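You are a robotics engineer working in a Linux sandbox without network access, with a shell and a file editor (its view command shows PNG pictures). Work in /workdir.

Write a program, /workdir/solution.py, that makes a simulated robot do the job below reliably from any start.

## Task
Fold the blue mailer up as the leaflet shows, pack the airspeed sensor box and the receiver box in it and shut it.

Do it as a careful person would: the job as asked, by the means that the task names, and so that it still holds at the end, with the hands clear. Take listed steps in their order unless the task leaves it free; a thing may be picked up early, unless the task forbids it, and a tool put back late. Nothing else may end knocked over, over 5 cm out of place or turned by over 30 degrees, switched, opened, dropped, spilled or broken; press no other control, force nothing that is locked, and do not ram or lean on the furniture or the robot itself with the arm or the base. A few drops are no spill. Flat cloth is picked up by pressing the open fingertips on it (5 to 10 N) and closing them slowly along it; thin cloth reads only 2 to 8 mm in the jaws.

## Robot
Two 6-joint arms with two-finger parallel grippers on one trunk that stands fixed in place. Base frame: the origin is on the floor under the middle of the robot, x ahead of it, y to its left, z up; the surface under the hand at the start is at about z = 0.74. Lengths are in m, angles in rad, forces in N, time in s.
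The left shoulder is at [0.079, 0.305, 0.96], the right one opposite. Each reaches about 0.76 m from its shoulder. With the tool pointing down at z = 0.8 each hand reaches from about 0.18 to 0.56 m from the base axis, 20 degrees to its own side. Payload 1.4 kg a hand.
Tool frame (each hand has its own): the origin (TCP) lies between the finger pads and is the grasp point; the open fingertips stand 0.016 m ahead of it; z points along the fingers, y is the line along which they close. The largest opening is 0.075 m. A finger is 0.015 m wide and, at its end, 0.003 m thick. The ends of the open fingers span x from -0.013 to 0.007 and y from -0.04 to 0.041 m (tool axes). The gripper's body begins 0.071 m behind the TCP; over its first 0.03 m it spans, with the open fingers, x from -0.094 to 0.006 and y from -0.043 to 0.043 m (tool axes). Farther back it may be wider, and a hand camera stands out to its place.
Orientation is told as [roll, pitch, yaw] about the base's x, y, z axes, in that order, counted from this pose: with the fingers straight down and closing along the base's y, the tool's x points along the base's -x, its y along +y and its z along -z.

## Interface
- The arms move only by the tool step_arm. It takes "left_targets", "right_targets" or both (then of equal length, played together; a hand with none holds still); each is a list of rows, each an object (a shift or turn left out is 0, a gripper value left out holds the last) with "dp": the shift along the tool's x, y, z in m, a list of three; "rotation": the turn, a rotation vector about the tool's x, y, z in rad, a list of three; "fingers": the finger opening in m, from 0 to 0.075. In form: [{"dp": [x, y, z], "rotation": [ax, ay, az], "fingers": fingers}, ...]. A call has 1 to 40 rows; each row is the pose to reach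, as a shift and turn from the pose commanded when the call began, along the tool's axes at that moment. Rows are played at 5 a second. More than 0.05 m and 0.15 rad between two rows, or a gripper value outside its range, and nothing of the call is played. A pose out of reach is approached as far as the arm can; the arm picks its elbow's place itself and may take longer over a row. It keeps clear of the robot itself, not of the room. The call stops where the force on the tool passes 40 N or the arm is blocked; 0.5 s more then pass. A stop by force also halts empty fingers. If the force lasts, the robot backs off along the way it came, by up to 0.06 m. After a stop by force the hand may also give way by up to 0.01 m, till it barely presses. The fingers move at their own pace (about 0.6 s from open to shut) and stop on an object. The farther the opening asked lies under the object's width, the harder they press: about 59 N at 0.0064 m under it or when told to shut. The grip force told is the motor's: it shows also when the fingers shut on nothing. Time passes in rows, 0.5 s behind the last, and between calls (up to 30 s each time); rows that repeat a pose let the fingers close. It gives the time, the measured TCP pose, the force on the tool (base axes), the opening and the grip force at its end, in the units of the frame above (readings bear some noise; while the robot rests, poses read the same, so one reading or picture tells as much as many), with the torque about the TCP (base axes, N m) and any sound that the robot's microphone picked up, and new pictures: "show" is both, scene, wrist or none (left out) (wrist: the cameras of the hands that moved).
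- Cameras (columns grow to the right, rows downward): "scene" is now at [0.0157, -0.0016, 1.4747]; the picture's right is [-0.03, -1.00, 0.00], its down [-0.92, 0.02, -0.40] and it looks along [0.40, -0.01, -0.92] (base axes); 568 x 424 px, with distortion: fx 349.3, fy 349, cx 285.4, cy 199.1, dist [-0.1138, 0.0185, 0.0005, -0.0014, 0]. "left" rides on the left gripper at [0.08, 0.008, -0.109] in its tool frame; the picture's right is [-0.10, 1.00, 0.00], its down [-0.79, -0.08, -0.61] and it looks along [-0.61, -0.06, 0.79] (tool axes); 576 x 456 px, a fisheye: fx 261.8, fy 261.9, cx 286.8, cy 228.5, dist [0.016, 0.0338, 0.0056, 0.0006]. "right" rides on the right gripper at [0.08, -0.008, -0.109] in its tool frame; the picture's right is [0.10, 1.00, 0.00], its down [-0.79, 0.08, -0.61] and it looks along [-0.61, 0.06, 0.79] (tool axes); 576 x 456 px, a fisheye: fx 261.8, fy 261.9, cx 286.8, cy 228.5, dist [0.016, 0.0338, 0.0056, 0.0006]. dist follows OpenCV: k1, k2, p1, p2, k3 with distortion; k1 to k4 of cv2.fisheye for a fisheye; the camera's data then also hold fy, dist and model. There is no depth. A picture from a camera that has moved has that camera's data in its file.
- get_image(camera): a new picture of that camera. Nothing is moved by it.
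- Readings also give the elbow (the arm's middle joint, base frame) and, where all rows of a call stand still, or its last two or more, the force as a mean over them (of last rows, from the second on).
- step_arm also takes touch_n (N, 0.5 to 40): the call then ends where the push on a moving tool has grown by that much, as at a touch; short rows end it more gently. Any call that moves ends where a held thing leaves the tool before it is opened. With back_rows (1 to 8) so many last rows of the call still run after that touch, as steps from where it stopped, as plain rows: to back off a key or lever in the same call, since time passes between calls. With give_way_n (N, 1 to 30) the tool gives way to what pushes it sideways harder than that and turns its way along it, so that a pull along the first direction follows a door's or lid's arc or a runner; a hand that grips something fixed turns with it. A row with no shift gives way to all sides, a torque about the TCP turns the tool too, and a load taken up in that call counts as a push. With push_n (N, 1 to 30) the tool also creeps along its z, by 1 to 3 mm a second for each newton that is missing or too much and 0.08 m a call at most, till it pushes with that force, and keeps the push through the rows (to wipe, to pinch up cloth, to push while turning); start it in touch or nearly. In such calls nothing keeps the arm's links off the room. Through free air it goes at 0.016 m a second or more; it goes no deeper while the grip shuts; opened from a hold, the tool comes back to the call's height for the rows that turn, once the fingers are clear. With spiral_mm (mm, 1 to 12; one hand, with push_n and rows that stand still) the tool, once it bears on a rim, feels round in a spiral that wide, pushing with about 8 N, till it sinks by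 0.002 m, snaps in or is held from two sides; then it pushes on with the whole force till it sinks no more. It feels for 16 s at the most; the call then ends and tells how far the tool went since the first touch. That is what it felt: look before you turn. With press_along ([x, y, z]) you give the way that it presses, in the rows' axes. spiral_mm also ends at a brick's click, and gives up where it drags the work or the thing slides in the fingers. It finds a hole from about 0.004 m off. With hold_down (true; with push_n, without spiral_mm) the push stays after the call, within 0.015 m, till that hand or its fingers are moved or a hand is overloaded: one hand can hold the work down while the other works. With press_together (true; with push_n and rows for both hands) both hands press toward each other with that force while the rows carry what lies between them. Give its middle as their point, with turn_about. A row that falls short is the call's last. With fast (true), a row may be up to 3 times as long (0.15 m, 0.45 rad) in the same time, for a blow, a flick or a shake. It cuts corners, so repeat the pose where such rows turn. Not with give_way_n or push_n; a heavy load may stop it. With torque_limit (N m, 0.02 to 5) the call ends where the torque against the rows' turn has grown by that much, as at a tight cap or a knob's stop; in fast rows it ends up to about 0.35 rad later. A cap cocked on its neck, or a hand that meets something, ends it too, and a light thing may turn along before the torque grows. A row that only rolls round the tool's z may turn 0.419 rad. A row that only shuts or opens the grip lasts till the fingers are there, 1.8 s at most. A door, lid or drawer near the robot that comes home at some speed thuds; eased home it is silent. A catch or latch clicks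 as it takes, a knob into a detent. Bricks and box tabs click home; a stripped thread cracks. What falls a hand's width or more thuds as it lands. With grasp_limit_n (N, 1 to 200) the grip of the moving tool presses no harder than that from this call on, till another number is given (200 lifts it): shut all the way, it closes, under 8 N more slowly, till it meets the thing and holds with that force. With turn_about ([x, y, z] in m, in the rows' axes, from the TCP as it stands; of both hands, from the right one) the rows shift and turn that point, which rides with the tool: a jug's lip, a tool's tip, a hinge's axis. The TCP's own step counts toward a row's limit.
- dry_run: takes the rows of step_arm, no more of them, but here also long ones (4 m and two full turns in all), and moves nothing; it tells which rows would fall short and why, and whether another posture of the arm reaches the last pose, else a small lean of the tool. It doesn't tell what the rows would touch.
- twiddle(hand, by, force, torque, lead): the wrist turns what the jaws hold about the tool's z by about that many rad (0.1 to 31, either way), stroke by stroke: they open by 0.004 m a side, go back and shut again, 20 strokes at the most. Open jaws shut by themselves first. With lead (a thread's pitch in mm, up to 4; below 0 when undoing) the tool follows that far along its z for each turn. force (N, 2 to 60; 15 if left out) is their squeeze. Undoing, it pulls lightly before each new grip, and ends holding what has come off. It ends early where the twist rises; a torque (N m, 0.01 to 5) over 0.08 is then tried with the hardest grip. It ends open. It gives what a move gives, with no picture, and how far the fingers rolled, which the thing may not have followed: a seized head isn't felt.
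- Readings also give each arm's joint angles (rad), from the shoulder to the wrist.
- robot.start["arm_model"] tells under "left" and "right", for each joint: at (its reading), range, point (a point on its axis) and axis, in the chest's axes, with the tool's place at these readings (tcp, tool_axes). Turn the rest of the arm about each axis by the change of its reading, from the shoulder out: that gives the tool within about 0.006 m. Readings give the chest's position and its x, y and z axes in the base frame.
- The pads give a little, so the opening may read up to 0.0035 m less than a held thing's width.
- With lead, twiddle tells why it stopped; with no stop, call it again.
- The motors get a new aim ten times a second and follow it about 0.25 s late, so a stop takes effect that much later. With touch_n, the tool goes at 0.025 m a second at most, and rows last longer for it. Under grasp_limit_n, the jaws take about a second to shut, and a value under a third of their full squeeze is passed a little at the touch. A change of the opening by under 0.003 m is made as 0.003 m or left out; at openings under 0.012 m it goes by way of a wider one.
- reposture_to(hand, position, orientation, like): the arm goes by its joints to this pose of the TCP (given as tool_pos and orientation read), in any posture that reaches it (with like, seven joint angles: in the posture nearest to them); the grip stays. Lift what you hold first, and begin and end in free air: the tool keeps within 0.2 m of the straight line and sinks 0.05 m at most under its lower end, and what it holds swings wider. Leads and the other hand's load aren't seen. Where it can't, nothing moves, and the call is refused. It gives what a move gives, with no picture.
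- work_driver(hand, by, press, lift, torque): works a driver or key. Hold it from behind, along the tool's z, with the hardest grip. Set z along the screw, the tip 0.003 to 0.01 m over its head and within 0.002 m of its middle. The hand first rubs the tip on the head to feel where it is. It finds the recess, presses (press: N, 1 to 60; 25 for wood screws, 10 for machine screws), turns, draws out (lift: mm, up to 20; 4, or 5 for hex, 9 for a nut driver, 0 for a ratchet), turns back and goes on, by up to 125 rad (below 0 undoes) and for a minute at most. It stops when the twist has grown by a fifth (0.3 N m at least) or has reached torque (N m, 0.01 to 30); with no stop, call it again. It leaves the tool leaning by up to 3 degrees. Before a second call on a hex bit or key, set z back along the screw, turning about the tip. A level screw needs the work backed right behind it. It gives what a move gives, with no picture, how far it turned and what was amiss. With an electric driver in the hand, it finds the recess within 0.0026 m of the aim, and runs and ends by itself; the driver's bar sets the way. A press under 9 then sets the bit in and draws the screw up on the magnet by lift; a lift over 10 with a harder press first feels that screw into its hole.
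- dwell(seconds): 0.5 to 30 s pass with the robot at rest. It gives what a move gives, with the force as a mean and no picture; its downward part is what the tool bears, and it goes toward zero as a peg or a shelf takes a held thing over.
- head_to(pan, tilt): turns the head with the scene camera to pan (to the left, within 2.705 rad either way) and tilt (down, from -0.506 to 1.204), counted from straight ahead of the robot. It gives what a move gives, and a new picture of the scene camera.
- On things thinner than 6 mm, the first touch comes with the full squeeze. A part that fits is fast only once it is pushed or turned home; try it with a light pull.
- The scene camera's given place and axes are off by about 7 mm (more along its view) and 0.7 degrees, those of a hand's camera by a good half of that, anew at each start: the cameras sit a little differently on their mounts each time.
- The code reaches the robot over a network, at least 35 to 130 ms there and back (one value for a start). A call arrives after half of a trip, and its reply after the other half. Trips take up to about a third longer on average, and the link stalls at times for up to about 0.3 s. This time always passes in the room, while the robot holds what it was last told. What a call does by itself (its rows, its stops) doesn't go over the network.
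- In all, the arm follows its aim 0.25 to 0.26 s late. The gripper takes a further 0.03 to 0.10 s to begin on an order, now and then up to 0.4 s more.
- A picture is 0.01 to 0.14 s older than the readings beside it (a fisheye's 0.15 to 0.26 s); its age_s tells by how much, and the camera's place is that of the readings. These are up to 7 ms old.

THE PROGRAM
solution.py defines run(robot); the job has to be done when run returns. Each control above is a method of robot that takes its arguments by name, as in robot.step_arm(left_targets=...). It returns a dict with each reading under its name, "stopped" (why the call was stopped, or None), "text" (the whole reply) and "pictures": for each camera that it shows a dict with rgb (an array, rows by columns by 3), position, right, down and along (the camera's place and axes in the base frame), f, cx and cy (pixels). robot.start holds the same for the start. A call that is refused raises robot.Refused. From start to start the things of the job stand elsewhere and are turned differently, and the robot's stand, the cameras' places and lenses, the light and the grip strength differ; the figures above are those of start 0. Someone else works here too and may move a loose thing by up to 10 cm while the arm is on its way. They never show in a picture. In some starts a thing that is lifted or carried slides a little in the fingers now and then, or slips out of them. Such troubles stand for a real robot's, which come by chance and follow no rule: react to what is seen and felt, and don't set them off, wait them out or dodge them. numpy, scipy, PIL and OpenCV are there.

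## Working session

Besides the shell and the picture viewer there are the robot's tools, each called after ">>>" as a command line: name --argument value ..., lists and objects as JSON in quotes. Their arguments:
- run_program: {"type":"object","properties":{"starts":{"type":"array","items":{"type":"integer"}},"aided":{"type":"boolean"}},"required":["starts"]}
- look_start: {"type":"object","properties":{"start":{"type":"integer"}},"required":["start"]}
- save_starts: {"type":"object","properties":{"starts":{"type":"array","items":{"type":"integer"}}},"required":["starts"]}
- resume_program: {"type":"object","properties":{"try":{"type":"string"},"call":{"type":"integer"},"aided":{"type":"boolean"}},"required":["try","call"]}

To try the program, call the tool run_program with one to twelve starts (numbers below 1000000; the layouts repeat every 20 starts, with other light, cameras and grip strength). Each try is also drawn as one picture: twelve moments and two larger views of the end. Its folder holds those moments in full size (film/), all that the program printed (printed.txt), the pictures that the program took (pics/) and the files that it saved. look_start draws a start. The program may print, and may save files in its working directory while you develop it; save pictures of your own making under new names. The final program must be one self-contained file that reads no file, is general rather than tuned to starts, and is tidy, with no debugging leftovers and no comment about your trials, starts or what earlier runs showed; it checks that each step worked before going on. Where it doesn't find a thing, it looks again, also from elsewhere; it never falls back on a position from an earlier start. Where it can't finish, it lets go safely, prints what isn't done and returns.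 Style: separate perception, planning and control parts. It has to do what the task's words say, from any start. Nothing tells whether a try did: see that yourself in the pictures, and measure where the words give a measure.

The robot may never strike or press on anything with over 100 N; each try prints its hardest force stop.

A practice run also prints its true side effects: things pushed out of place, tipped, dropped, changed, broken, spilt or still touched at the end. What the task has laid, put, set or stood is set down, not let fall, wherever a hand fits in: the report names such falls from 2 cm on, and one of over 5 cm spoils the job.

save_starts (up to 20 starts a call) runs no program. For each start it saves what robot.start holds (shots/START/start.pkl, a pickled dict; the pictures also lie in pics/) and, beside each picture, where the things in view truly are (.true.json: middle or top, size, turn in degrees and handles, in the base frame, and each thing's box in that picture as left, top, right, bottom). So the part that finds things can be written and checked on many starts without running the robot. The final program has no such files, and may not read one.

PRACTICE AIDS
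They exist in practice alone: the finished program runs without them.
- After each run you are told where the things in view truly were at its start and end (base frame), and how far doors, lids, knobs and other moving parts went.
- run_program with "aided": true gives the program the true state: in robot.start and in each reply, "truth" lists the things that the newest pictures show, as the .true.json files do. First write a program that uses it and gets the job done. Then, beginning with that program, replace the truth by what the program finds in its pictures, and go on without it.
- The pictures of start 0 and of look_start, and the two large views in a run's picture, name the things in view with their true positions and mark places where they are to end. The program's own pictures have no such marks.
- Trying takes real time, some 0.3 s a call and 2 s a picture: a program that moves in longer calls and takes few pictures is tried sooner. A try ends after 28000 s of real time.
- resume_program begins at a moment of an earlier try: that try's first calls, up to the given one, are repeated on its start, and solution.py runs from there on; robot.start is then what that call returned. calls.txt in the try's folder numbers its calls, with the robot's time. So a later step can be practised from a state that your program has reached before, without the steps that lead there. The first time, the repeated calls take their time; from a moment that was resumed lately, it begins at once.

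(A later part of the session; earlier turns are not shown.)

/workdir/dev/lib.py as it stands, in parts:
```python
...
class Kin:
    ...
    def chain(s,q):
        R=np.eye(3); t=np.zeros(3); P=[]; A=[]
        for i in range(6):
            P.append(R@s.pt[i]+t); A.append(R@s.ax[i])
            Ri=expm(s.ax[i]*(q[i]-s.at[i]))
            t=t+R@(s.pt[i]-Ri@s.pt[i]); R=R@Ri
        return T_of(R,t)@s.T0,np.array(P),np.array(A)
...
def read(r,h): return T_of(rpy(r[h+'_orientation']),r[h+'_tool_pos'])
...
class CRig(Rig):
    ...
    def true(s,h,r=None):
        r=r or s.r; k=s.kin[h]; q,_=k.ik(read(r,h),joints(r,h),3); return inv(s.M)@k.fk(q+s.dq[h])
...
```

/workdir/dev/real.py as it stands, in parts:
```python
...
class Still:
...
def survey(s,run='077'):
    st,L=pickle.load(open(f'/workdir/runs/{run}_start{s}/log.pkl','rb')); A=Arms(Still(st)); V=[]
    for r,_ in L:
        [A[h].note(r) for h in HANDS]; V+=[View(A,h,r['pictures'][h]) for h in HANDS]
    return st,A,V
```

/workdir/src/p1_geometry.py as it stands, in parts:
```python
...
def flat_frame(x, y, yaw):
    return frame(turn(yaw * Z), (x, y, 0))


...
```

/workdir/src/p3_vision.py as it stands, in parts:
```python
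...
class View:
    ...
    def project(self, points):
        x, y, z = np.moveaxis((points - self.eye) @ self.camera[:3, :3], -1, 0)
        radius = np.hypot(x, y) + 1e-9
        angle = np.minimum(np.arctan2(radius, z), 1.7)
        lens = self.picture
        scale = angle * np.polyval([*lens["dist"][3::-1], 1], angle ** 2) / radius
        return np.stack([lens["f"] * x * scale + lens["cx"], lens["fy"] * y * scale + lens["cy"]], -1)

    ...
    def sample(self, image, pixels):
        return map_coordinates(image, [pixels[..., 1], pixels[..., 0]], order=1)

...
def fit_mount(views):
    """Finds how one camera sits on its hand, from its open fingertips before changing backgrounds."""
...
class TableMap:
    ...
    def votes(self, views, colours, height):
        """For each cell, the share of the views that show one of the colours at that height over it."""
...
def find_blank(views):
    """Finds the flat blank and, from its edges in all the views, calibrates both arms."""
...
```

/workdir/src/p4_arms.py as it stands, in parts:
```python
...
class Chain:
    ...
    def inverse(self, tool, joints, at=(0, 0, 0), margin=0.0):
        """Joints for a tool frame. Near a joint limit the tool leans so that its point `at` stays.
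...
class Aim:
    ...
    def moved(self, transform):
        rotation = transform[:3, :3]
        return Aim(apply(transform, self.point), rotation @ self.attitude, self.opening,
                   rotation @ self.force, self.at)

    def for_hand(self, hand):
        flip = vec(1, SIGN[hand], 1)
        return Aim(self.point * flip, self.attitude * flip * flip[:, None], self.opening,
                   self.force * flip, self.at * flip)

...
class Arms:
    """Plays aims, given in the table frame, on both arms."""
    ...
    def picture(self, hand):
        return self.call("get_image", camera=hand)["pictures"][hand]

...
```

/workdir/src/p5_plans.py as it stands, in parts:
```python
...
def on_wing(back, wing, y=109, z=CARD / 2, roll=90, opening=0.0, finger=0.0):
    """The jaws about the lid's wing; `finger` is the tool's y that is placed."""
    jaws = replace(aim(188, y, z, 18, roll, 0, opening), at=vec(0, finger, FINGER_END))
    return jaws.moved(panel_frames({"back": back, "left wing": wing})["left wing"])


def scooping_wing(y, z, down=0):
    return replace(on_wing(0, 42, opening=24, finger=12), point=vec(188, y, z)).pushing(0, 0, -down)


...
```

```bash
cd /workdir && cat src/p6_*.py
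```

```text
# ----------------------------------------------------------------------------------------
# The job
# ----------------------------------------------------------------------------------------

def named(hand, **angles):
    """Angles or ranges by crease, with the side panels taken on that hand's side."""
    return {name if name in PANELS else f"{hand} {name.replace('_', ' ')}": value for name, value in angles.items()}


class Job:
    """Carries out the plans, looking before and after each."""

    def __init__(self, robot):
        self.arms = Arms(robot)
        self.items = [Item("airspeed sensor box", "white", vec(76, 48, 19)), Item("receiver box", "yellow", vec(64, 42, 18))]
        self.mailer = self.clear = self.flat_place = self.work_place = None
        self.doubts = {}        # creases that may have moved since the last look, and their ranges

    # Moving and looking

    def placed(self, hand, aims):
        return [each.for_hand(hand).moved(self.mailer.pose) for each in aims]

    def move(self, hand, *aims, **options):
        """Plays aims that were planned in the mailer frame."""
        self.arms.play({hand: self.placed(hand, aims)}, **options)

    def lift(self, hand, height):
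        here = self.arms[hand].aim
        self.arms.play({hand: [here.shifted(0, 0, 0), here.shifted(0, 0, height)]}, stride=25, rest=0)

    def withdraw(self, *hands):
        """From free air to the places that the mailer is looked at from."""
        x, y, yaw = self.mailer.place
        stand = flat_frame(np.clip(x, 390, 450), y, np.clip(yaw, -10, 10))
        self.arms.play({hand: [LOOKOUT.for_hand(hand).moved(stand)] for hand in hands}, rest=3)

    def views(self, hands=HANDS):
        return [View(self.arms, hand, self.arms.picture(hand)) for hand in hands]

    def expect(self, hand, **changes):
        """Notes where creases should now stand: the likeliest angle, the least and the most."""
        changes = named(hand, **changes)
        self.mailer = self.mailer.folded({name: angles[0] for name, angles in changes.items()})
        self.doubts.update({name: angles[1:] for name, angles in changes.items()})

    def look(self, hands=HANDS):
        """Updates the mailer and returns how far it is from where it was."""
        before = self.mailer.place
        self.mailer, _ = follow_mailer(self.views(hands), self.mailer, self.doubts)
        self.doubts = {}
        return norm((self.mailer.place - before) * [1, 1, 2])

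    def hover(self, paths):
        """Brings the hands over their work and makes sure that the mailer is still there."""
        for _ in range(3):
            self.arms.play({hand: self.placed(hand, aims) for hand, aims in paths.items()}, rest=3)
            if self.look(list(paths)) < 8:
                return
            paths = {hand: aims[-1:] for hand, aims in paths.items()}
        raise Trouble("the mailer does not keep its place")

    def hold(self, hand, press):
        over = press.shifted(0, 0, 60 if self.mailer["front"] < 20 else 100)
        self.hover({hand: [over.shifted(-45, 0, 10)] * (self.mailer["left wing"] + self.mailer["right wing"] > 60) + [over]})
        self.move(hand, press.shifted(0, 0, 25), rest=0)
        self.move(hand, press.shifted(0, 0, 6), press.shifted(0, 0, 0), press, stride=15, rest=2)

    def let_go(self, hand):
        self.lift(hand, 105)
        if self.mailer["left wing"] + self.mailer["right wing"] > 60:
            self.arms.play({hand: [self.arms[hand].aim.shifted(-45, 0, 5)]}, rest=0)

    # Getting ready

    def survey(self):
        views = []
        for pose in SURVEY:
            self.arms.play({hand: [pose.for_hand(hand)] for hand in HANDS}, rest=3)
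            views += self.views()
        for hand in HANDS:
            fit_mount([view for view in views if view.arm is self.arms[hand]])
        self.mailer, _ = find_blank(views)
        for arm in self.arms.arm.values():
            arm.restate()
        for item in self.items:
            item.place = find_item(views, item)
        self.clear = find_clear_table(views, self.mailer, self.items)
        self.flat_place, self.work_place = choose_places(self.clear)

    def pick(self, item):
        """Takes a box and returns the hand that holds it."""
        hand = choose_hand(self.arms, item.place)
        if not hand:
            raise Trouble(f"the {item.name} is out of reach")
        for _ in range(3):
            self.arms.play({hand: [grasp(hand, item.place, 75).opened(75)]}, rest=3)
            before, item.place = item.place, find_item(self.views([hand]), item, within=140)
            if norm(item.place[:2] - before[:2]) < 15:
                break
        jaws = grasp(hand, item.place, 3).opened(item.size[1] + 20)
        self.arms.play({hand: [jaws.shifted(0, 0, 28), jaws]}, stride=20, rest=2)
        self.arms.play({hand: [jaws.opened(0)]}, rest=4, grasp_limit_n=10)
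        if abs(self.arms[hand].opening - item.size[1]) > 6:
            raise Trouble(f"the {item.name} is not in the jaws")
        return hand

    def set_down(self, hand, item, place, floor, height, clearance):
        jaws = grasp(hand, place, floor + 3)
        self.arms.play({hand: [self.arms[hand].aim.shifted(0, 0, height), jaws.shifted(0, 0, height)]},
                       stride=22, holding=True)
        self.arms.play({hand: [jaws.shifted(0, 0, 6), jaws.pushing(0, 0, -1)]}, stride=15, rest=2, holding=True)
        item.place = np.array(place)
        self.arms.play({hand: [jaws.opened(item.size[1] + clearance)]}, rest=2, grasp_limit_n=200)
        self.lift(hand, 100)

    def make_room(self, zone, later_zone):
        """Sets boxes that lie in a zone aside, if possible out of the later zone too."""
        for item, other in zip(self.items, self.items[::-1]):
            if (TABLE.cover([item.corners(item.place)]) & zone).any():
                clear = self.clear & ~TABLE.cover([other.corners(other.place), *self.mailer.faces()], 4)
                spot = choose_spot(self.arms, item, clear, zone | later_zone)
                spot = choose_spot(self.arms, item, clear, zone) if spot is None else spot
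                if spot is not None:
                    hand = self.pick(item)
                    self.set_down(hand, item, spot, 0, 24, 20)
                    self.withdraw(hand)

    def drag(self, goal):
        """Slides the flat blank to a place with a fingertip of each hand."""
        for _ in range(7):
            pose = self.mailer.pose
            change = np.r_[apply(inv(pose), [*goal[:2], 0])[:2], goal[2] - self.mailer.place[2]]
            if norm(change[:2]) < 10 and abs(change[2]) < 2.5:
                return
            lean = 0, 12, np.interp(self.mailer.place[0], [205, 500], [0, 25])
            paths = {}
            for hand in HANDS:
                flip = vec(1, SIGN[hand], SIGN[hand])
                paths[hand] = dragging(flat_frame(*(self.mailer.place * flip)), 1.4 * change * flip, 95, 75, lean)
            hovers = {hand: [path[0].shifted(0, 0, 50)] for hand, path in paths.items()}
            self.arms.play({hand: self.placed(hand, aims) for hand, aims in hovers.items()}, rest=0)
            self.arms.play({hand: self.placed(hand, [path[0].shifted(0, 0, 6), path[0].pushing(0, 0, -6)])
                            for hand, path in paths.items()}, stride=15, rest=2)
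            self.arms.play({hand: self.placed(hand, path + [path[-1], path[-1].pushing(0, 0, -3), path[-1].shifted(0, 0, 10),
                                                            path[-1].shifted(0, 0, 70)])
                            for hand, path in paths.items()}, rest=3)
            self.mailer = Mailer(self.mailer.place + 0.85 * (goal - self.mailer.place), self.mailer.angles)
            self.look()

    def arrange(self):
        later = work_zone(self.flat_place, self.work_place)
        self.make_room(drag_zone(self.mailer.place, self.flat_place), later)
        self.drag(self.flat_place)
        self.withdraw(*HANDS)
        self.make_room(later, later)

    # Folding

    def pry(self, hand, pry):
        self.hover({hand: [pry.hover().shifted(0, 0, 40), pry.hover()]})
        self.move(hand, *pry.touch(), rest=0)
        _, out, height = self.arms[hand].miss @ self.mailer.pose[:3, :3] * [1, SIGN[hand], 1]
        self.move(hand, *pry.lift(out, height), rest=3)

    def pry_wing(self):
        self.hold("right", HOLD_LID)
        self.pry("left", PRY_WING)
        self.expect("left", wing=(11, 0, 30))
        self.look()
        self.lift("right", 60)

    def raise_back_wall(self):
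        self.hold("right", HOLD_FLAT_FLOOR)
        self.hover({"left": [scooping_wing(147, 50)]})
        self.move("left", scooping_wing(145, 8))
        self.move("left", scooping_wing(141, 2, 1), scooping_wing(121, 2, 1), stride=10)
        self.move("left", on_wing(0, 32, 121, -1, 84, 24, 12), on_wing(0, 32, 109, -1, 88, 24, 12), stride=8)
        self.move("left", on_wing(0, 32, z=7, opening=14), on_wing(0, 32), stride=4, rest=4)
        if not 1.2 < self.arms["left"].opening < 4:
            raise Trouble("the wing is not in the jaws")
        self.move("left", *(on_wing(*angles) for angles in ((10, 28), (22, 25), (34, 22), (45, 20), (60, 17))),
                  carrying_wing(75, 15, 0), holding=True)
        self.expect("left", back=(70, 55, 85), lid=(6, -5, 20), wing=(16, 5, 25))
        self.lift("right", 80)

    def tilt_floor(self):
        here = self.arms["left"].aim
        goal = carrying_wing(75, 15, 0).shifted(16, 0, -2).pushing(1, 0, 0).moved(flat_frame(*self.work_place))
        self.arms.play({"left": [here.pushing(0, 0, -2), goal]}, stride=15, rest=2, holding=True)
        self.mailer = Mailer(self.work_place, self.mailer.angles)
        self.hold("right", HOLD_FRONT_WALL)
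        self.move("left", *(tilting(*angles) for angles in (
            (0, 75, 15), (15, 65, 14), (30, 55, 12), (45, 45, 11), (60, 35, 10), (78, 22, 8))), holding=True)
        self.move("left", *(tilting(*angles) for angles in ((60, 35, 10), (45, 45, 11), (34, 52, 12))), holding=True)
        self.lift("right", 70)
        self.move("left", tilting(17, 64, 14), tilting(0, 75, 15), holding=True)
        self.expect("left", front=(34, 10, 50), back=(72, 55, 85), lid=(4, -5, 20))
        self.withdraw("right")
        self.look(["right"])

    def fold_back_wall(self):
        self.hold("right", HOLD_SIDE_FLAP)
        self.move("left", *(carrying_wing(*angles) for angles in ((80, 13), (100, 5), (120, -3), (130, -5))),
                  carrying_wing(143, -5).pushing(0, 0, -10), holding=True)
        self.arms.wait(30)
        last = carrying_wing(94, -3, 0)
        self.move("left", carrying_wing(122, -5, 0.5), carrying_wing(104, -5, 0.2), last, holding=True)
        self.move("left", last.opened(50), rest=3)
        self.move("left", last.opened(50).backed(45), aim(20, 200, 130, 0, 40, 0, 50), rest=0)
        self.let_go("right")
        self.expect("left", back=(84, 65, 95), lid=(0, -10, 15), wing=(5, -10, 25))
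        self.withdraw(*HANDS)
        self.look()

    def fold_front_wall(self, hand="right"):
        self.hold(OTHER[hand], HOLD_FLOOR_BACK)
        front = self.mailer["front"]
        start = at_front_edge(front, 18, gap=12)
        self.move(hand, aim(-110, 100, 100, 90, -10, 15), start.shifted(0, 0, 40), start)
        self.move(hand, at_front_edge(front, 18), *(at_front_edge(angle, depth) for angle, depth in ((45, 16), (57, 14), (68, 13)) if angle > front + 3),
                  on_front_wall(82, pitch=36), *map(on_front_wall, (95, 110, 125)), on_front_wall(143, 3))
        self.arms.wait(30)
        self.move(hand, on_front_wall(120, 0.4), on_front_wall(95, 0.2), on_front_wall(70, 0))
        self.lift(hand, 60)
        self.withdraw(hand)
        self.let_go(OTHER[hand])
        self.expect(hand, front=(82, 20, 95), back=(self.mailer["back"], 65, 95))
        self.withdraw(OTHER[hand])
        self.look()

    def fold_ears(self, hand):
        self.hold(OTHER[hand], HOLD_FLOOR)
        self.move(hand, aim(0, 200, 90, 20, 45, 10), aim(70, 175, 40, 12, 62, 5), rest=0)
        for wall in ("back", "front"):
            fold, leave = folding_ear(wall, self.mailer[wall])
            self.move(hand, *fold[:2])
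            self.move(hand, *fold[2:])
            self.arms.wait(30)
            self.move(hand, *leave)
            if self.mailer[OTHER[hand] + " outer"] < 45:
                self.expect(hand, **{wall: (80, 60, 95)})
        if self.mailer[OTHER[hand] + " outer"] < 45:
            for wall in ("back", "front"):
                self.move(hand, *straightening(wall), stride=20)
                self.expect(hand, **{wall: (84, 60, 95)})
        self.expect(hand, back_ear=(95, 0, 115), front_ear=(95, 0, 115))
        self.move(hand, aim(0, 200, 90, 20, 45, 10), rest=0)
        self.withdraw(hand)
        self.look()

    def pry_side(self, hand):
        self.pry(hand, PRY_SIDE)
        self.expect(hand, inner=(15, 0, 45), top=(2, -3, 20))
        self.look()

    def roll_side(self, hand):
        arm, clicks = self.arms[hand], self.arms.clicks
        self.move(hand, scooping_side(250, 45), scooping_side(246, 8))
        raising = raising_side()
        self.move(hand, scooping_side(240, 1, 2), scooping_side(214, 1, 2), scooping_side(207, 10), raising[0], stride=12)
        self.move(hand, *raising[1:])
        for step in rolling_side():
            self.move(hand, step)
        self.move(hand, astride_side(30, 28, 83, 2), astride_side(16, 32, 81, 4), rest=2)
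        self.move(hand, astride_side(22, 0, 84, -2), rest=5, grasp_limit_n=200)
        for _ in range(6):
            if arm.opening < 10.5:
                break
            self.move(hand, astride_side(22, 0, 94.5 - arm.opening / 2, -3), rest=10)
        self.move(hand, astride_side(22, 0, down=6), rest=5, grasp_limit_n=5)
        self.move(hand, astride_side(18, 0, down=12), stride=3, rest=10)
        self.move(hand, astride_side(24, 30), rest=3, grasp_limit_n=200)
        self.move(hand, astride_side(95, 30))
        if self.arms.clicks == clicks:
            self.move(hand, over_side(90), rest=3)
            self.move(hand, over_side(70), over_side(66, 10), stride=10, rest=3)
            self.move(hand, over_side(68), over_side(100))
        self.expect(hand, outer=(90, 0, 100), top=(82, 0, 100), inner=(98, 0, 105), front=(88, 70, 95), back=(88, 70, 95),
                    back_ear=(90, 80, 100), front_ear=(90, 80, 100))
        self.withdraw(hand)
        self.let_go(OTHER[hand])
        self.withdraw(OTHER[hand])
        self.look()

    def fold_wing(self, hand):
        self.hold(OTHER[hand], HOLD_FLOOR_FRONT)
        fold, leave = folding_wing(163)
        self.move(hand, *fold[:3])
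        self.move(hand, *fold[3:])
        self.arms.wait(15)
        self.move(hand, *leave, rest=0)
        self.expect(hand, wing=(96, 0, 115), lid=(0, -15, 15))
        self.withdraw(hand)
        self.let_go(OTHER[hand])
        self.withdraw(OTHER[hand])
        self.look()

    def pack(self, item):
        hand = self.pick(item)
        spot = apply(self.mailer.pose, (2, 29 * SIGN[hand], 0))
        self.set_down(hand, item, (*spot[:2], self.mailer.place[2]), CARD, 82, 8)
        self.arms.play({hand: [self.arms[hand].aim.shifted(-50, 0, 15)]}, rest=0)
        self.withdraw(hand)
        self.look()

    def fold_tuck(self):
        hand = HANDS[int(self.mailer.place[1] < 0)]
        jaws = on_tuck(0, self.mailer["lid"], 40)
        self.move(hand, aim(0, 170, 260, 90, 0, 45, 40), jaws.backed(60), jaws)
        self.move(hand, jaws.opened(0), rest=4)
        self.move(hand, *(on_tuck(tuck, lid, down=4) for tuck, lid in ((20, 0), (45, 0), (70, 0), (88, 0))))
        self.arms.wait(10)
        self.move(hand, on_tuck(55, 0, down=1))
        self.move(hand, on_tuck(55, 0, 40), rest=3)
        self.move(hand, on_tuck(55, 0, 40).backed(60), rest=3)
        self.expect(hand, tuck=(49, 0, 80), lid=(0, -15, 15))
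        self.look()

    def shut(self):
        hand = HANDS[int(self.mailer.place[1] < 0)]
        start = astride_lid(self.mailer["lid"] + 1, self.mailer["tuck"], 50, 0, 0, 60, gap=8)
        self.move(hand, aim(-40, 90, 270, 90, -20, 35, 60), start.shifted(0, 0, 40), start)
        self.move(hand, *shutting(), rest=3)
        self.move(hand, on_lid(90, 10, 40), on_lid(90, 10, 40, gap=60), rest=0)
        self.expect(hand, lid=(91, 0, 95), tuck=(88, 40, 100), wing=(90, 80, 100))
        self.withdraw(hand)
        self.look()

    def steps(self):
        return [(self.survey,), (self.arrange,), (self.pry_wing,), (self.raise_back_wall,), (self.tilt_floor,),
                (self.fold_back_wall,), (self.fold_front_wall,),
                (self.fold_ears, "right"), (self.pry_side, "right"), (self.roll_side, "right"),
                (self.fold_ears, "left"), (self.pry_side, "left"), (self.roll_side, "left"),
                (self.fold_wing, "left"), (self.fold_wing, "right"),
                (self.pack, self.items[0]), (self.pack, self.items[1]), (self.fold_tuck,), (self.shut,)]


def run(robot):
    job = Job(robot)
    for step, *arguments in job.steps():
        step(*arguments)
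```

```bash
cd /workdir && cat dev/tail.py mk.py dev/real.py tmp/t14.py; cat dev/mock3.py
```

```text
# ---------------- dev tail ----------------
import pickle,time,traceback,glob
np.set_printoptions(precision=1,suppress=True,linewidth=200)
NAMES={'front wall':'front','back wall':'back','lid':'lid','tuck flap':'tuck'}
for w_ in HANDS:
    for k_,v_ in (('outer wall','outer'),('wall top','top'),('inner wall','inner'),('back ear','back ear'),('front ear','front ear'),('lid wing','wing')): NAMES[w_+' '+k_]=w_+' '+v_
def ab(n): return {'front':'F','back':'B','lid':'L','tuck':'T'}.get(n) or n[0]+{'outer':'O','top':'P','inner':'I','back ear':'BE','front ear':'FE','wing':'W'}[n.split(' ',1)[1]]
def true_mailer(T):
    m=T.get('blue mailer'); P={NAMES[k[12:]]:t for k,t in T.items() if k[12:] in NAMES and k.startswith('blue mailer') and 'now' in t}; a={k:t['now'] for k,t in P.items()}
    if not m: return None,a
    A=[(0,0)];B=[m['centre'][:2]]
    for n,p in {'front':(-56.4,0),'back':(56.4,0),'left outer':(0,93.2),'right outer':(0,-93.2)}.items():
        if n in P and 'pivot' in P[n]: A.append(p); B.append(P[n]['pivot'][:2])
    A=np.array(A,float);B=1000*np.array(B); yaw=(m['yaw']+180)%180-90
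    if len(A)>2:
        u=A-A.mean(0); b=B-B.mean(0); yaw=np.clip(np.degrees(np.arctan2((u[:,0]*b[:,1]-u[:,1]*b[:,0]).sum(),(u*b).sum())),yaw-.5,yaw+.5)
    place=np.r_[B.mean(0)-turn(yaw*Z)[:2,:2]@A.mean(0),yaw]
    for n,s,kids in (('back',1,('lid','left back ear','right back ear')),('front',-1,('left front ear','right front ear'))):
        v=[apply(inv(flat_frame(*place)),1000*np.array(P[k]['pivot'])-740*Z) for k in kids if k in P and 'pivot' in P[k]]
        if n not in a and v and not m['tilt']: a[n]=float(np.degrees(np.arctan2(v[0][2]-1.3,s*v[0][0]-56.4)).round())
    return place,a
class Spy:
    def __init__(s,robot): s.robot=robot; s.start=robot.start; s.Refused=robot.Refused; s.n=0; s.truth={}; s.trace=[]; s.time=0
    def __getattr__(s,name):
        def f(**kw):
            s.n+=1; r=getattr(s.robot,name)(**kw); s.truth.update({t['name']:t for t in r.get('truth',[])}); s.time=r.get('time',s.time)
            odd=[l[:110] for l in r['text'].split('\n') if 'reach' in l or 'heard' in l or 'stop' in l.lower()]
            if odd: print('  !!',s.n,odd)
            s.last=r; return r
        return f
def fmt(a,keys=None): return ' '.join(f'{ab(k)}={v:.0f}' for k,v in a.items() if (k in keys if keys is not None else abs(v)>=1))
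DEV=dict(G=np.eye(4),looks=[],states={},step='',known={},trace=[])
def shot(v): return dict(hand=v.arm.hand,pic={**v.picture,'rgb':cv2.imencode('.png',v.picture['rgb'])[1]},arms={a.hand:(a.reading,a.joints,a.opening) for a,_,_ in v.stance})
_views=Job.views
def views(s,hands=HANDS):
    spy=s.arms.robot; spy.truth={}; V=_views(s,hands)
    DEV['looks'].append(dict(step=DEV['step'],n=spy.n,shots=[shot(v) for v in V],truth=dict(spy.truth),prior=s.mailer and (s.mailer.place,dict(s.mailer.angles)),doubts=dict(s.doubts),items=[i.place for i in s.items],known=dict(DEV['known'])))
    return V
Job.views=views
def gauged(place):
    M=DEV['G']@flat_frame(*place); return vec(M[0,3],M[1,3],turn_vector(M[:3,:3])[2])
_look=Job.look
def look(s,*a,**k):
    doubts=dict(s.doubts); before=s.mailer.place; t0=time.process_time(); d=_look(s,*a,**k); spy=s.arms.robot; place,ang=true_mailer(spy.truth); DEV['known'].update(ang)
    DEV['looks'][-1]['result']=(s.mailer.place,dict(s.mailer.angles)); note=''
    if place is not None:
        e=s.mailer.place-gauged(place); bad={k:s.mailer[k]-v for k,v in ang.items() if abs(s.mailer[k]-v)>5}
        if norm(e*[1,1,2])>4.5: note+=f' PLACE-ERR{e}'
        if bad: note+=' ERR '+fmt(bad)
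        if CHEAT:
            s.mailer=Mailer(gauged(place) if norm(e*[1,1,2])>6 else s.mailer.place,{**s.mailer.angles,**ang}); d=norm((s.mailer.place-before)*[1,1,2])
    if doubts or note or VERBOSE: print(f'  look {spy.n}',s.mailer.place,fmt(ang if CHEAT else s.mailer.angles,doubts),note)
    return d
Job.look=look
_play=Arms.play
def play(s,paths,**k):
    _play(s,paths,**k); spy=s.robot; place,ang=true_mailer({t['name']:t for t in spy.last.get('truth',[])}); DEV['known'].update(ang)
    DEV['trace'].append(dict(step=DEV['step'],n=spy.n,time=spy.time,place=None if place is None else gauged(place),ang=ang,tilt=spy.truth.get('blue mailer',{}).get('tilt'),
        hands={h:(s[h].aim.point,s[h].miss,s[h].aim.force,s[h].opening,spy.last.get(h+'_ft_force')) for h in paths},items={n:spy.truth[n] for n in ('airspeed sensor box','receiver box') if n in spy.truth}))
Arms.play=play
def run(robot):
    spy=Spy(robot); first=0
    if RESUME:
        old=pickle.load(open(glob.glob(f'/workdir/runs/{RESUME[0]}*')[0]+'/dev.pkl','rb')); spy.start=old['start']; job=Job(spy); spy.n=RESUME[1]
        DEV.update(G=old['G'],states={k:v for k,v in old['states'].items() if k<=spy.n}); first,state=DEV['states'][spy.n]; thaw(job,state)
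    else: job=Job(spy)
    DEV['start']={k:v for k,v in spy.start.items() if k!='pictures'}
    try:
        for i in range(first,min(len(job.steps()),LAST)):
            step,*args=job.steps()[i]; DEV['states'][spy.n]=(i,freeze(job)); DEV['step']=step.__name__+''.join(' '+getattr(a,'colour',a) for a in args)
            print(f'{i} {DEV["step"]} @{spy.n} t{spy.time:.0f}'); step(*args)
            if i==0:
                place,_=true_mailer(spy.truth)
                if place is not None: DEV['G']=job.mailer.pose@inv(flat_frame(*place))
                print('  ',job.mailer.place,job.flat_place,[i.place for i in job.items])
        DEV['states'][spy.n]=(i+1,freeze(job))
    except Exception as e: print('FAILED',spy.n,repr(e),'' if isinstance(e,Trouble) else traceback.format_exc()[-900:])
    finally:
        DEV['cal']={h:(job.arms[h].errors,job.arms[h].mount) for h in HANDS}; pickle.dump(DEV,open('dev.pkl','wb'))
def plain(o):
    if isinstance(o,(Aim,Row,Mailer,Item)): return ('@',type(o).__name__,{k:plain(v) for k,v in vars(o).items()})
    if isinstance(o,list): return [plain(v) for v in o]
    if isinstance(o,dict): return {k:plain(v) for k,v in o.items()}
    return copy(o)
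def rich(o):
    if isinstance(o,tuple) and len(o)==3 and isinstance(o[0],str) and o[0]=='@': return globals()[o[1]](**{k:rich(v) for k,v in o[2].items()})
    if isinstance(o,list): return [rich(v) for v in o]
    if isinstance(o,dict): return {k:rich(v) for k,v in o.items()}
    return o
def freeze(job): return plain({k:v for k,v in vars(job).items() if k!='arms'}),{h:plain({k:v for k,v in vars(job.arms[h]).items() if 'chain' not in k}) for h in HANDS},job.arms.clicks
def thaw(job,state):
    vars(job).update(rich(state[0])); job.arms.clicks=state[2]
    for h in HANDS: vars(job.arms[h]).update(rich(state[1][h])); job.arms[h].calibrate(job.arms[h].errors)
# python mk.py [clean] [K=V ...]
import sys,glob
src=''.join(open(f).read() for f in sorted(glob.glob('/workdir/src/p*.py')))
o=dict(CHEAT='True',VERBOSE='False',RESUME='None',LAST='99'); o.update(a.split('=',1) for a in sys.argv[1:] if '=' in a)
if 'clean' not in sys.argv: src+='\n'+'\n'.join(f'{k}={v}' for k,v in o.items())+open('/workdir/dev/tail.py').read()
open('/workdir/solution.py','w').write(src)
import glob,pickle,time,sys,os
for f in sorted(glob.glob('/workdir/src/p*.py')): exec(compile(open(f).read(),f,'exec'))
np.set_printoptions(precision=2,suppress=True,linewidth=200)
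class Still:
    def __init__(s,st): s.start=st
def tru(r,n):
    for t in r.get('truth',[]):
        if t['name']==n: return t
def overlay(view,mailer,reach=3,extra=()):
    im=cv2.resize((255*(view.picture['rgb'][...,::-1]/255.)**0.75).astype(np.uint8),None,fx=2,fy=2,interpolation=cv2.INTER_CUBIC)
    im[cv2.resize(view.usable,None,fx=2,fy=2)<0.5,2]+=50
    p=view.expected_edges(mailer,PANELS)[0]; o=view.find_edges(mailer,reach)[0]
    for (u,v),d in zip(view.project(p),o): cv2.circle(im,(int(2*u+.5),int(2*v+.5)),2,(0,255,0) if abs(d)<1.5 else (0,0,255),-1)
    for P in extra: cv2.polylines(im,[cv2.convexHull(np.int32(2*view.project(P)))],True,(255,0,255))
    return im
def survey(s,run='077'):
    st,L=pickle.load(open(f'/workdir/runs/{run}_start{s}/log.pkl','rb')); A=Arms(Still(st)); V=[]
    for r,_ in L:
        [A[h].note(r) for h in HANDS]; V+=[View(A,h,r['pictures'][h]) for h in HANDS]
    return st,A,V
exec(open('/workdir/dev/real.py').read())
ims=[]
for s in (0,2,7,11,12,14):
    st,A,V=survey(s)
    for h in HANDS: fit_mount([v for v in V if v.arm is A[h] and v.opening>70])
    m,_=find_blank(V); items=Job(Still(st)).items; t0=time.time()
    for it in items:
        it.place=find_item(V,it); t=tru(st,it.name); print(it.place,t and (t['centre'],t['yaw']),end=' ')
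    clear=find_clear_table(V,m,items); flat,work=choose_places(clear); later=work_zone(flat,work); dz=drag_zone(m.place,flat); print(flat,round(time.time()-t0,1))
    im=np.dstack([later*120,dz*90,clear*200]).astype(np.uint8)
    for zone,mm in ((dz,m),(later,Mailer(flat))):
      for it,ot in zip(items,items[::-1]):
        c=TABLE.cover([it.corners(it.place)]); im[c]=255
        if (c&zone).any():
            cl=clear&~TABLE.cover([ot.corners(ot.place),*mm.faces()],4); sp=choose_spot(A,it,cl,zone|later); k=1
            if sp is None: sp=choose_spot(A,it,cl,zone); k=2
            print('   stage',it.colour,k,sp)
            if sp is not None: it.place=sp
    for it in items: im[TABLE.cover([it.corners(it.place)])]=(0,255,255)
    ims.append(im[::-1,::-1])
cv2.imwrite('tmp/a.png',cv2.resize(np.vstack([np.hstack(ims[:3]),np.hstack(ims[3:])]),None,fx=1.7,fy=1.7))
# python dev/mock3.py y0 [x0]: plays all steps after the survey on ideal arms; reports reach, chest and hand gaps
import sys; sys.path.insert(0,'/workdir/dev')
import geo,numpy as np
exec(open('/workdir/dev/real.py').read())
def M(T): T=T.copy(); T[:3,3]=T[:3,3]/1000+[0,0,.74]; return T
st=pickle.load(open('/workdir/shots/9/start.pkl','rb'))
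class R:
    start=st; Refused=RuntimeError
def mock(y0,x0=None,steps=None):
    job=Job(R()); A=job.arms; W={}
    def play(paths,stride=30,rest=1,holding=False,**k):
        plans={h:A[h].plan(a,stride) for h,a in paths.items()}; n=max(map(len,plans.values())); W['t']=W.get('t',0)+.2*(n+rest)+.6
        for i in range(n-1,-1,-2):
            rows=[plans[h][min(i,len(plans[h])-1)] if h in plans else A[h].last for h in HANDS]; T=[A[h].chain.forward(r.joints)[0] for h,r in zip(HANDS,rows)]
            for h,r,t in zip(HANDS,rows,T):
                if h in plans:
                    W['lean']=max(W.get('lean',(0,)),(round(norm(turn_vector(t[:3,:3].T@r.aim.attitude))),h[0]))
                    if t[0,3]<330: W['chest']=min(W.get('chest',(99,)),(geo.chest(M(t),r.aim.opening/1000),h[0]))
            if norm(T[0][:3,3]-T[1][:3,3])<220: W['gap']=min(W.get('gap',(99,)),geo.handgap(M(T[0]),rows[0].aim.opening/1000,M(T[1]),rows[1].aim.opening/1000))
        for h,p in plans.items():
            A[h].last=p[-1]; A[h].joints=p[-1].joints; A[h].opening=max(p[-1].aim.opening,W.get('w',2.2))
    A.play=play; A.wait=lambda s:W.update(t=W['t']+s)
    def look(*a,**k): job.doubts={}; return 0
    job.look=look; job.views=lambda *a:None; globals()['find_item']=lambda v,i,**k:i.place
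    job.flat_place=vec(268,y0,5); job.work_place=vec(x0 or WORK_X,y0,0); job.mailer=Mailer(job.flat_place); job.withdraw(*HANDS)
    job.items[0].place=vec(545,y0+215,0); job.items[1].place=vec(510,y0-200,90); total=0
    for i,(f,*a) in enumerate(job.steps()):
        if i<2: continue
        W.clear(); e=''
        if f.__name__=='pack': W['w']=a[0].size[1]
        try: f(*a)
        except Trouble as t: e=str(t)
        total+=W.pop('t',0); W.pop('w',0)
        o={k:v for k,v in W.items() if (k=='lean' and v[0]>2) or (k=='chest' and v[0]<10) or (k=='gap' and v[0]<15)}
        if o or e: print(y0,i,f.__name__,a if f.__name__!='pack' else '',o,e)
    print('time',round(total))
for y in sys.argv[1].split(','): mock(float(y),float(sys.argv[2]) if len(sys.argv)>2 else None)
```

```bash
cd /workdir && cat > tmp/t15.py <<'E'
exec(open('/workdir/dev/real.py').read())
ims=[]
for s in (7,2):
    st,A,V=survey(s)
    for h in HANDS: fit_mount([v for v in V if v.arm is A[h] and v.opening>70])
    m,_=find_blank(V); print(m.place,[(t['name'],t['centre'],t.get('size')) for t in st['truth'] if 'blue' not in t['name']])
    pts=np.dstack([TABLE.cells,np.zeros(TABLE.cells.shape[:2])]); tot=0;cnt=1e-3
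    for v in V:
        px=v.project(pts); w=v.sample(v.usable,px)*(v.eye[2]/norm(v.eye-pts,axis=2))**4
        tot=tot+w[...,None]*np.dstack([v.sample(v.picture['rgb'][...,c].astype(float),px) for c in (2,1,0)]); cnt=cnt+w
    a=(tot/cnt[...,None]).astype(np.uint8); b=np.dstack([TABLE.votes(V,[c],z) for c,z in (('white',19),('brown',0),('yellow',18))])*255
    ims.append(np.hstack([a[::-1,::-1],b[::-1,::-1].astype(np.uint8)]))
cv2.imwrite('tmp/a.png',cv2.resize(np.vstack(ims),None,fx=2.5,fy=2.5))
E
python tmp/t15.py
```

```text
[421.44  47.26   6.81] [('airspeed sensor box', [0.621, 0.273, 0.749], [0.076, 0.048, 0.019]), ('receiver box', [0.667, -0.115, 0.749], [0.064, 0.042, 0.018]), ('leading edge strip', [0.467, 0.475, 0.765], [0.306, 0.018, 0.023]), ('spruce stringer', [0.467, 0.522, 0.758], [0.326, 0.006, 0.008]), ('trailing edge strip', [0.467, 0.412, 0.76], [0.306, 0.038, 0.013]), ('strip holder', [0.467, 0.48, 0.75], [0.196, 0.22, 0.02]), ('carbon tube', [0.467, 0.562, 0.759], [0.326, 0.01, 0.01])]
[245.45  99.55  23.22] [('airspeed sensor box', [0.509, 0.387, 0.749], [0.076, 0.048, 0.019]), ('receiver box', [0.483, -0.153, 0.749], [0.064, 0.042, 0.018]), ('clamp bar', [0.287, -0.465, 0.746], [0.086, 0.013, 0.013]), ('satellite antenna', [0.502, -0.315, 0.773], [0.042, 0.042, 0.058]), ('autopilot', [0.412, -0.315, 0.748], [0.036, 0.05, 0.017]), ('battery pack', [0.307, -0.315, 0.75], [0.034, 0.07, 0.02]), ('antenna holder', [0.502, -0.315, 0.75], [0.048, 0.048, 0.02]), ('peg strip', [0.287, -0.615, 0.749], [0.144, 0.04, 0.019])]
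```

View /workdir/tmp/a.png

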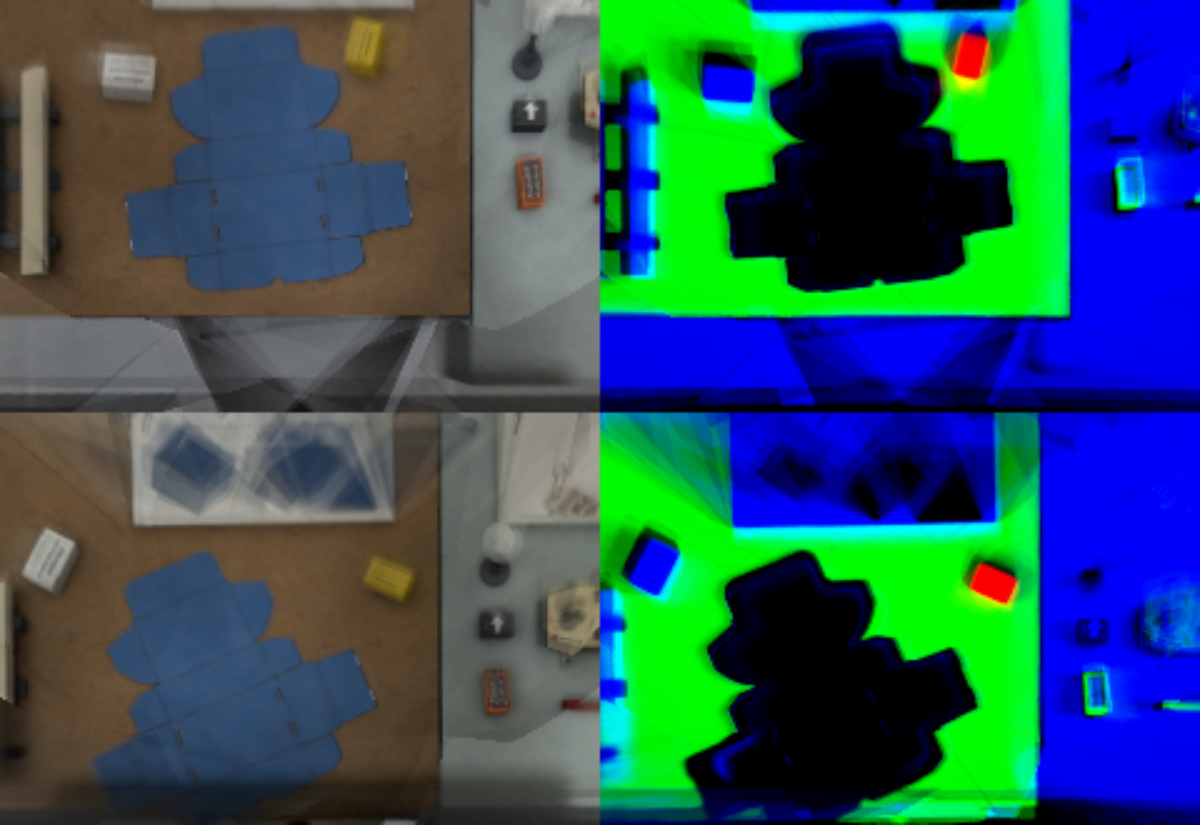

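```bash
cd /workdir && cat > tmp/t16.py <<'E'
import json,glob,numpy as np
for s in range(20):
    T={}
    for f in glob.glob(f'shots/{s}/pics/*.true.json'):
        d=json.load(open(f)); d=d if isinstance(d,list) else d.get('things',d)
        for t in d: T[t['name']]=t
    ref={'strip holder':(0,0),'autopilot':None,'battery pack':None}
    print(s,{k[:9]:[round(1000*c) for c in T[k]['centre'][:2]] for k in ('strip holder','autopilot','battery pack','airspeed sensor box','receiver box','blue mailer') if k in T})
E
python tmp/t16.py; python dev/mock3.py 36,60; cat > tmp/t17.py <<'E'
exec(open('/workdir/dev/real.py').read())
st=pickle.load(open('/workdir/shots/9/start.pkl','rb')); A=Arms(Still(st))
aims=dict(hover=scooping_wing(147,50),sc=scooping_wing(141,2),sc2=scooping_wing(121,2),a=on_wing(0,32,121,-1,84,24,12),b=on_wing(0,32,109,-1,88,24,12),c=on_wing(0,32),d=on_wing(22,25),pry=PRY_WING.at(0,0))
for y0 in (-80,0,40):
  for x0 in (268,290,310,330):
    o={}
    for k,a in aims.items():
        g=a.moved(flat_frame(x0,y0,5)); j,m,l=A['left'].chain.inverse(g.tool,READY_JOINTS,g.at,margin=6); o[k]=(round(m),round(l))
    g=HOLD_LID.for_hand('right').moved(flat_frame(x0,y0,5)); j,m,l=A['right'].chain.inverse(g.tool,READY_JOINTS,g.at,margin=6); o['hold']=(round(m),round(l))
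    print(y0,x0,o)
E
python tmp/t17.py
```

```text
0 {'strip hol': [367, 330], 'autopilot': [462, -515], 'battery p': [357, -515], 'airspeed ': [493, 107], 'receiver ': [515, -366], 'blue mail': [315, -169]}
1 {'strip hol': [317, 380], 'autopilot': [412, -465], 'battery p': [307, -465], 'airspeed ': [468, 168], 'receiver ': [489, -219], 'blue mail': [238, -30]}
2 {'autopilot': [412, -315], 'battery p': [307, -315], 'airspeed ': [509, 387], 'receiver ': [483, -153], 'blue mail': [246, 100]}
3 {'strip hol': [367, 480], 'autopilot': [462, -365], 'battery p': [357, -365], 'airspeed ': [511, 203], 'receiver ': [500, -211], 'blue mail': [306, 28]}
4 {'autopilot': [412, -315], 'battery p': [307, -315], 'airspeed ': [381, 366], 'receiver ': [450, -150], 'blue mail': [261, 84]}
5 {'airspeed ': [463, 262], 'receiver ': [350, -213], 'blue mail': [263, 73]}
6 {'strip hol': [417, 430], 'battery p': [407, -415], 'airspeed ': [612, 164], 'receiver ': [599, -231], 'blue mail': [351, -69]}
7 {'strip hol': [467, 480], 'airspeed ': [621, 273], 'receiver ': [667, -115], 'blue mail': [422, 48]}
8 {'strip hol': [317, 430], 'autopilot': [412, -415], 'battery p': [307, -415], 'airspeed ': [512, 215], 'receiver ': [420, -215], 'blue mail': [273, 13]}
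9 {'strip hol': [367, 380], 'autopilot': [462, -465], 'battery p': [357, -465], 'airspeed ': [467, 218], 'receiver ': [572, -236], 'blue mail': [315, -36]}
10 {'autopilot': [412, -465], 'battery p': [307, -465], 'airspeed ': [432, 213], 'receiver ': [446, -272], 'blue mail': [247, -39]}
11 {'strip hol': [317, 330], 'airspeed ': [466, 136], 'receiver ': [516, -346], 'blue mail': [281, -110]}
12 {'strip hol': [367, 380], 'airspeed ': [536, 44], 'receiver ': [479, -325], 'blue mail': [314, -46]}
13 {'strip hol': [367, 380], 'airspeed ': [562, 166], 'receiver ': [518, -350], 'blue mail': [303, -125]}
14 {'strip hol': [367, 480], 'airspeed ': [553, 279], 'receiver ': [566, -58], 'blue mail': [280, 36]}
15 {'strip hol': [367, 480], 'battery p': [357, -365], 'airspeed ': [541, 203], 'receiver ': [473, -257], 'blue mail': [323, -9]}
16 {'autopilot': [512, -315], 'battery p': [407, -315], 'airspeed ': [540, 311], 'receiver ': [476, -178], 'blue mail': [330, 63]}
17 {'strip hol': [367, 330], 'battery p': [357, -515], 'airspeed ': [479, 151], 'receiver ': [523, -323], 'blue mail': [272, -145]}
18 {'strip hol': [467, 380], 'airspeed ': [616, 204], 'receiver ': [595, -215], 'blue mail': [402, -87]}
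19 {'strip hol': [367, 480], 'autopilot': [462, -365], 'battery p': [357, -365], 'airspeed ': [513, 283], 'receiver ': [457, -190], 'blue mail': [287, 49]}
36.0 7 fold_ears ['right'] {'chest': (8, 'r')} 
36.0 9 roll_side ['right'] {'gap': (13, 'root-', 'root+')} 
36.0 12 roll_side ['left'] {'gap': (13, 'body', 'root+')} 
36.0 13 fold_wing ['left'] {'lean': (3, 'l'), 'gap': (11, 'tip+', 'body')} 
36.0 14 fold_wing ['right'] {'gap': (11, 'body', 'tip+')} 
36.0 17 fold_tuck [] {'lean': (6, 'l')} 
time 614
60.0 5 fold_back_wall [] {'lean': (5, 'l')} 
60.0 7 fold_ears ['right'] {'chest': (8, 'r')} 
60.0 9 roll_side ['right'] {'gap': (13, 'root-', 'root+')} 
60.0 12 roll_side ['left'] {'gap': (13, 'body', 'root+')} 
60.0 13 fold_wing ['left'] {'lean': (5, 'l'), 'gap': (11, 'tip+', 'body')} 
60.0 14 fold_wing ['right'] {'gap': (11, 'body', 'tip+')} 
60.0 17 fold_tuck [] {'lean': (7, 'l')} 
time 614
-80 268 {'hover': (0, 0), 'sc': (0, 0), 'sc2': (0, 0), 'a': (0, 0), 'b': (0, 0), 'c': (0, 0), 'd': (0, 0), 'pry': (0, 0), 'hold': (0, 0)}
-80 290 {'hover': (0, 0), 'sc': (0, 0), 'sc2': (0, 0), 'a': (0, 0), 'b': (0, 0), 'c': (0, 0), 'd': (0, 0), 'pry': (0, 0), 'hold': (0, 0)}
-80 310 {'hover': (0, 0), 'sc': (0, 0), 'sc2': (0, 0), 'a': (0, 0), 'b': (0, 0), 'c': (0, 0), 'd': (0, 0), 'pry': (0, 0), 'hold': (0, 0)}
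-80 330 {'hover': (6, 15), 'sc': (0, 4), 'sc2': (0, 4), 'a': (0, 4), 'b': (0, 4), 'c': (0, 4), 'd': (0, 0), 'pry': (0, 2), 'hold': (0, 0)}
0 268 {'hover': (0, 0), 'sc': (0, 0), 'sc2': (0, 0), 'a': (0, 0), 'b': (0, 0), 'c': (0, 0), 'd': (0, 0), 'pry': (0, 0), 'hold': (0, 0)}
0 290 {'hover': (0, 0), 'sc': (0, 0), 'sc2': (0, 0), 'a': (0, 0), 'b': (0, 0), 'c': (0, 0), 'd': (0, 0), 'pry': (0, 0), 'hold': (0, 0)}
0 310 {'hover': (0, 2), 'sc': (0, 1), 'sc2': (7, 8), 'a': (0, 1), 'b': (6, 9), 'c': (7, 4), 'd': (0, 0), 'pry': (0, 0), 'hold': (0, 0)}
0 330 {'hover': (0, 5), 'sc': (0, 5), 'sc2': (4, 14), 'a': (1, 5), 'b': (4, 14), 'c': (7, 16), 'd': (0, 0), 'pry': (0, 0), 'hold': (0, 0)}
40 268 {'hover': (0, 0), 'sc': (0, 0), 'sc2': (0, 0), 'a': (0, 0), 'b': (0, 0), 'c': (0, 0), 'd': (0, 0), 'pry': (0, 0), 'hold': (0, 0)}
40 290 {'hover': (0, 2), 'sc': (0, 0), 'sc2': (0, 0), 'a': (0, 0), 'b': (0, 0), 'c': (0, 1), 'd': (0, 0), 'pry': (0, 0), 'hold': (0, 0)}
40 310 {'hover': (0, 4), 'sc': (0, 3), 'sc2': (0, 2), 'a': (0, 3), 'b': (0, 3), 'c': (0, 3), 'd': (0, 0), 'pry': (0, 0), 'hold': (0, 0)}
40 330 {'hover': (0, 7), 'sc': (0, 6), 'sc2': (0, 5), 'a': (0, 6), 'b': (0, 6), 'c': (3, 7), 'd': (0, 0), 'pry': (0, 0), 'hold': (0, 0)}
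```

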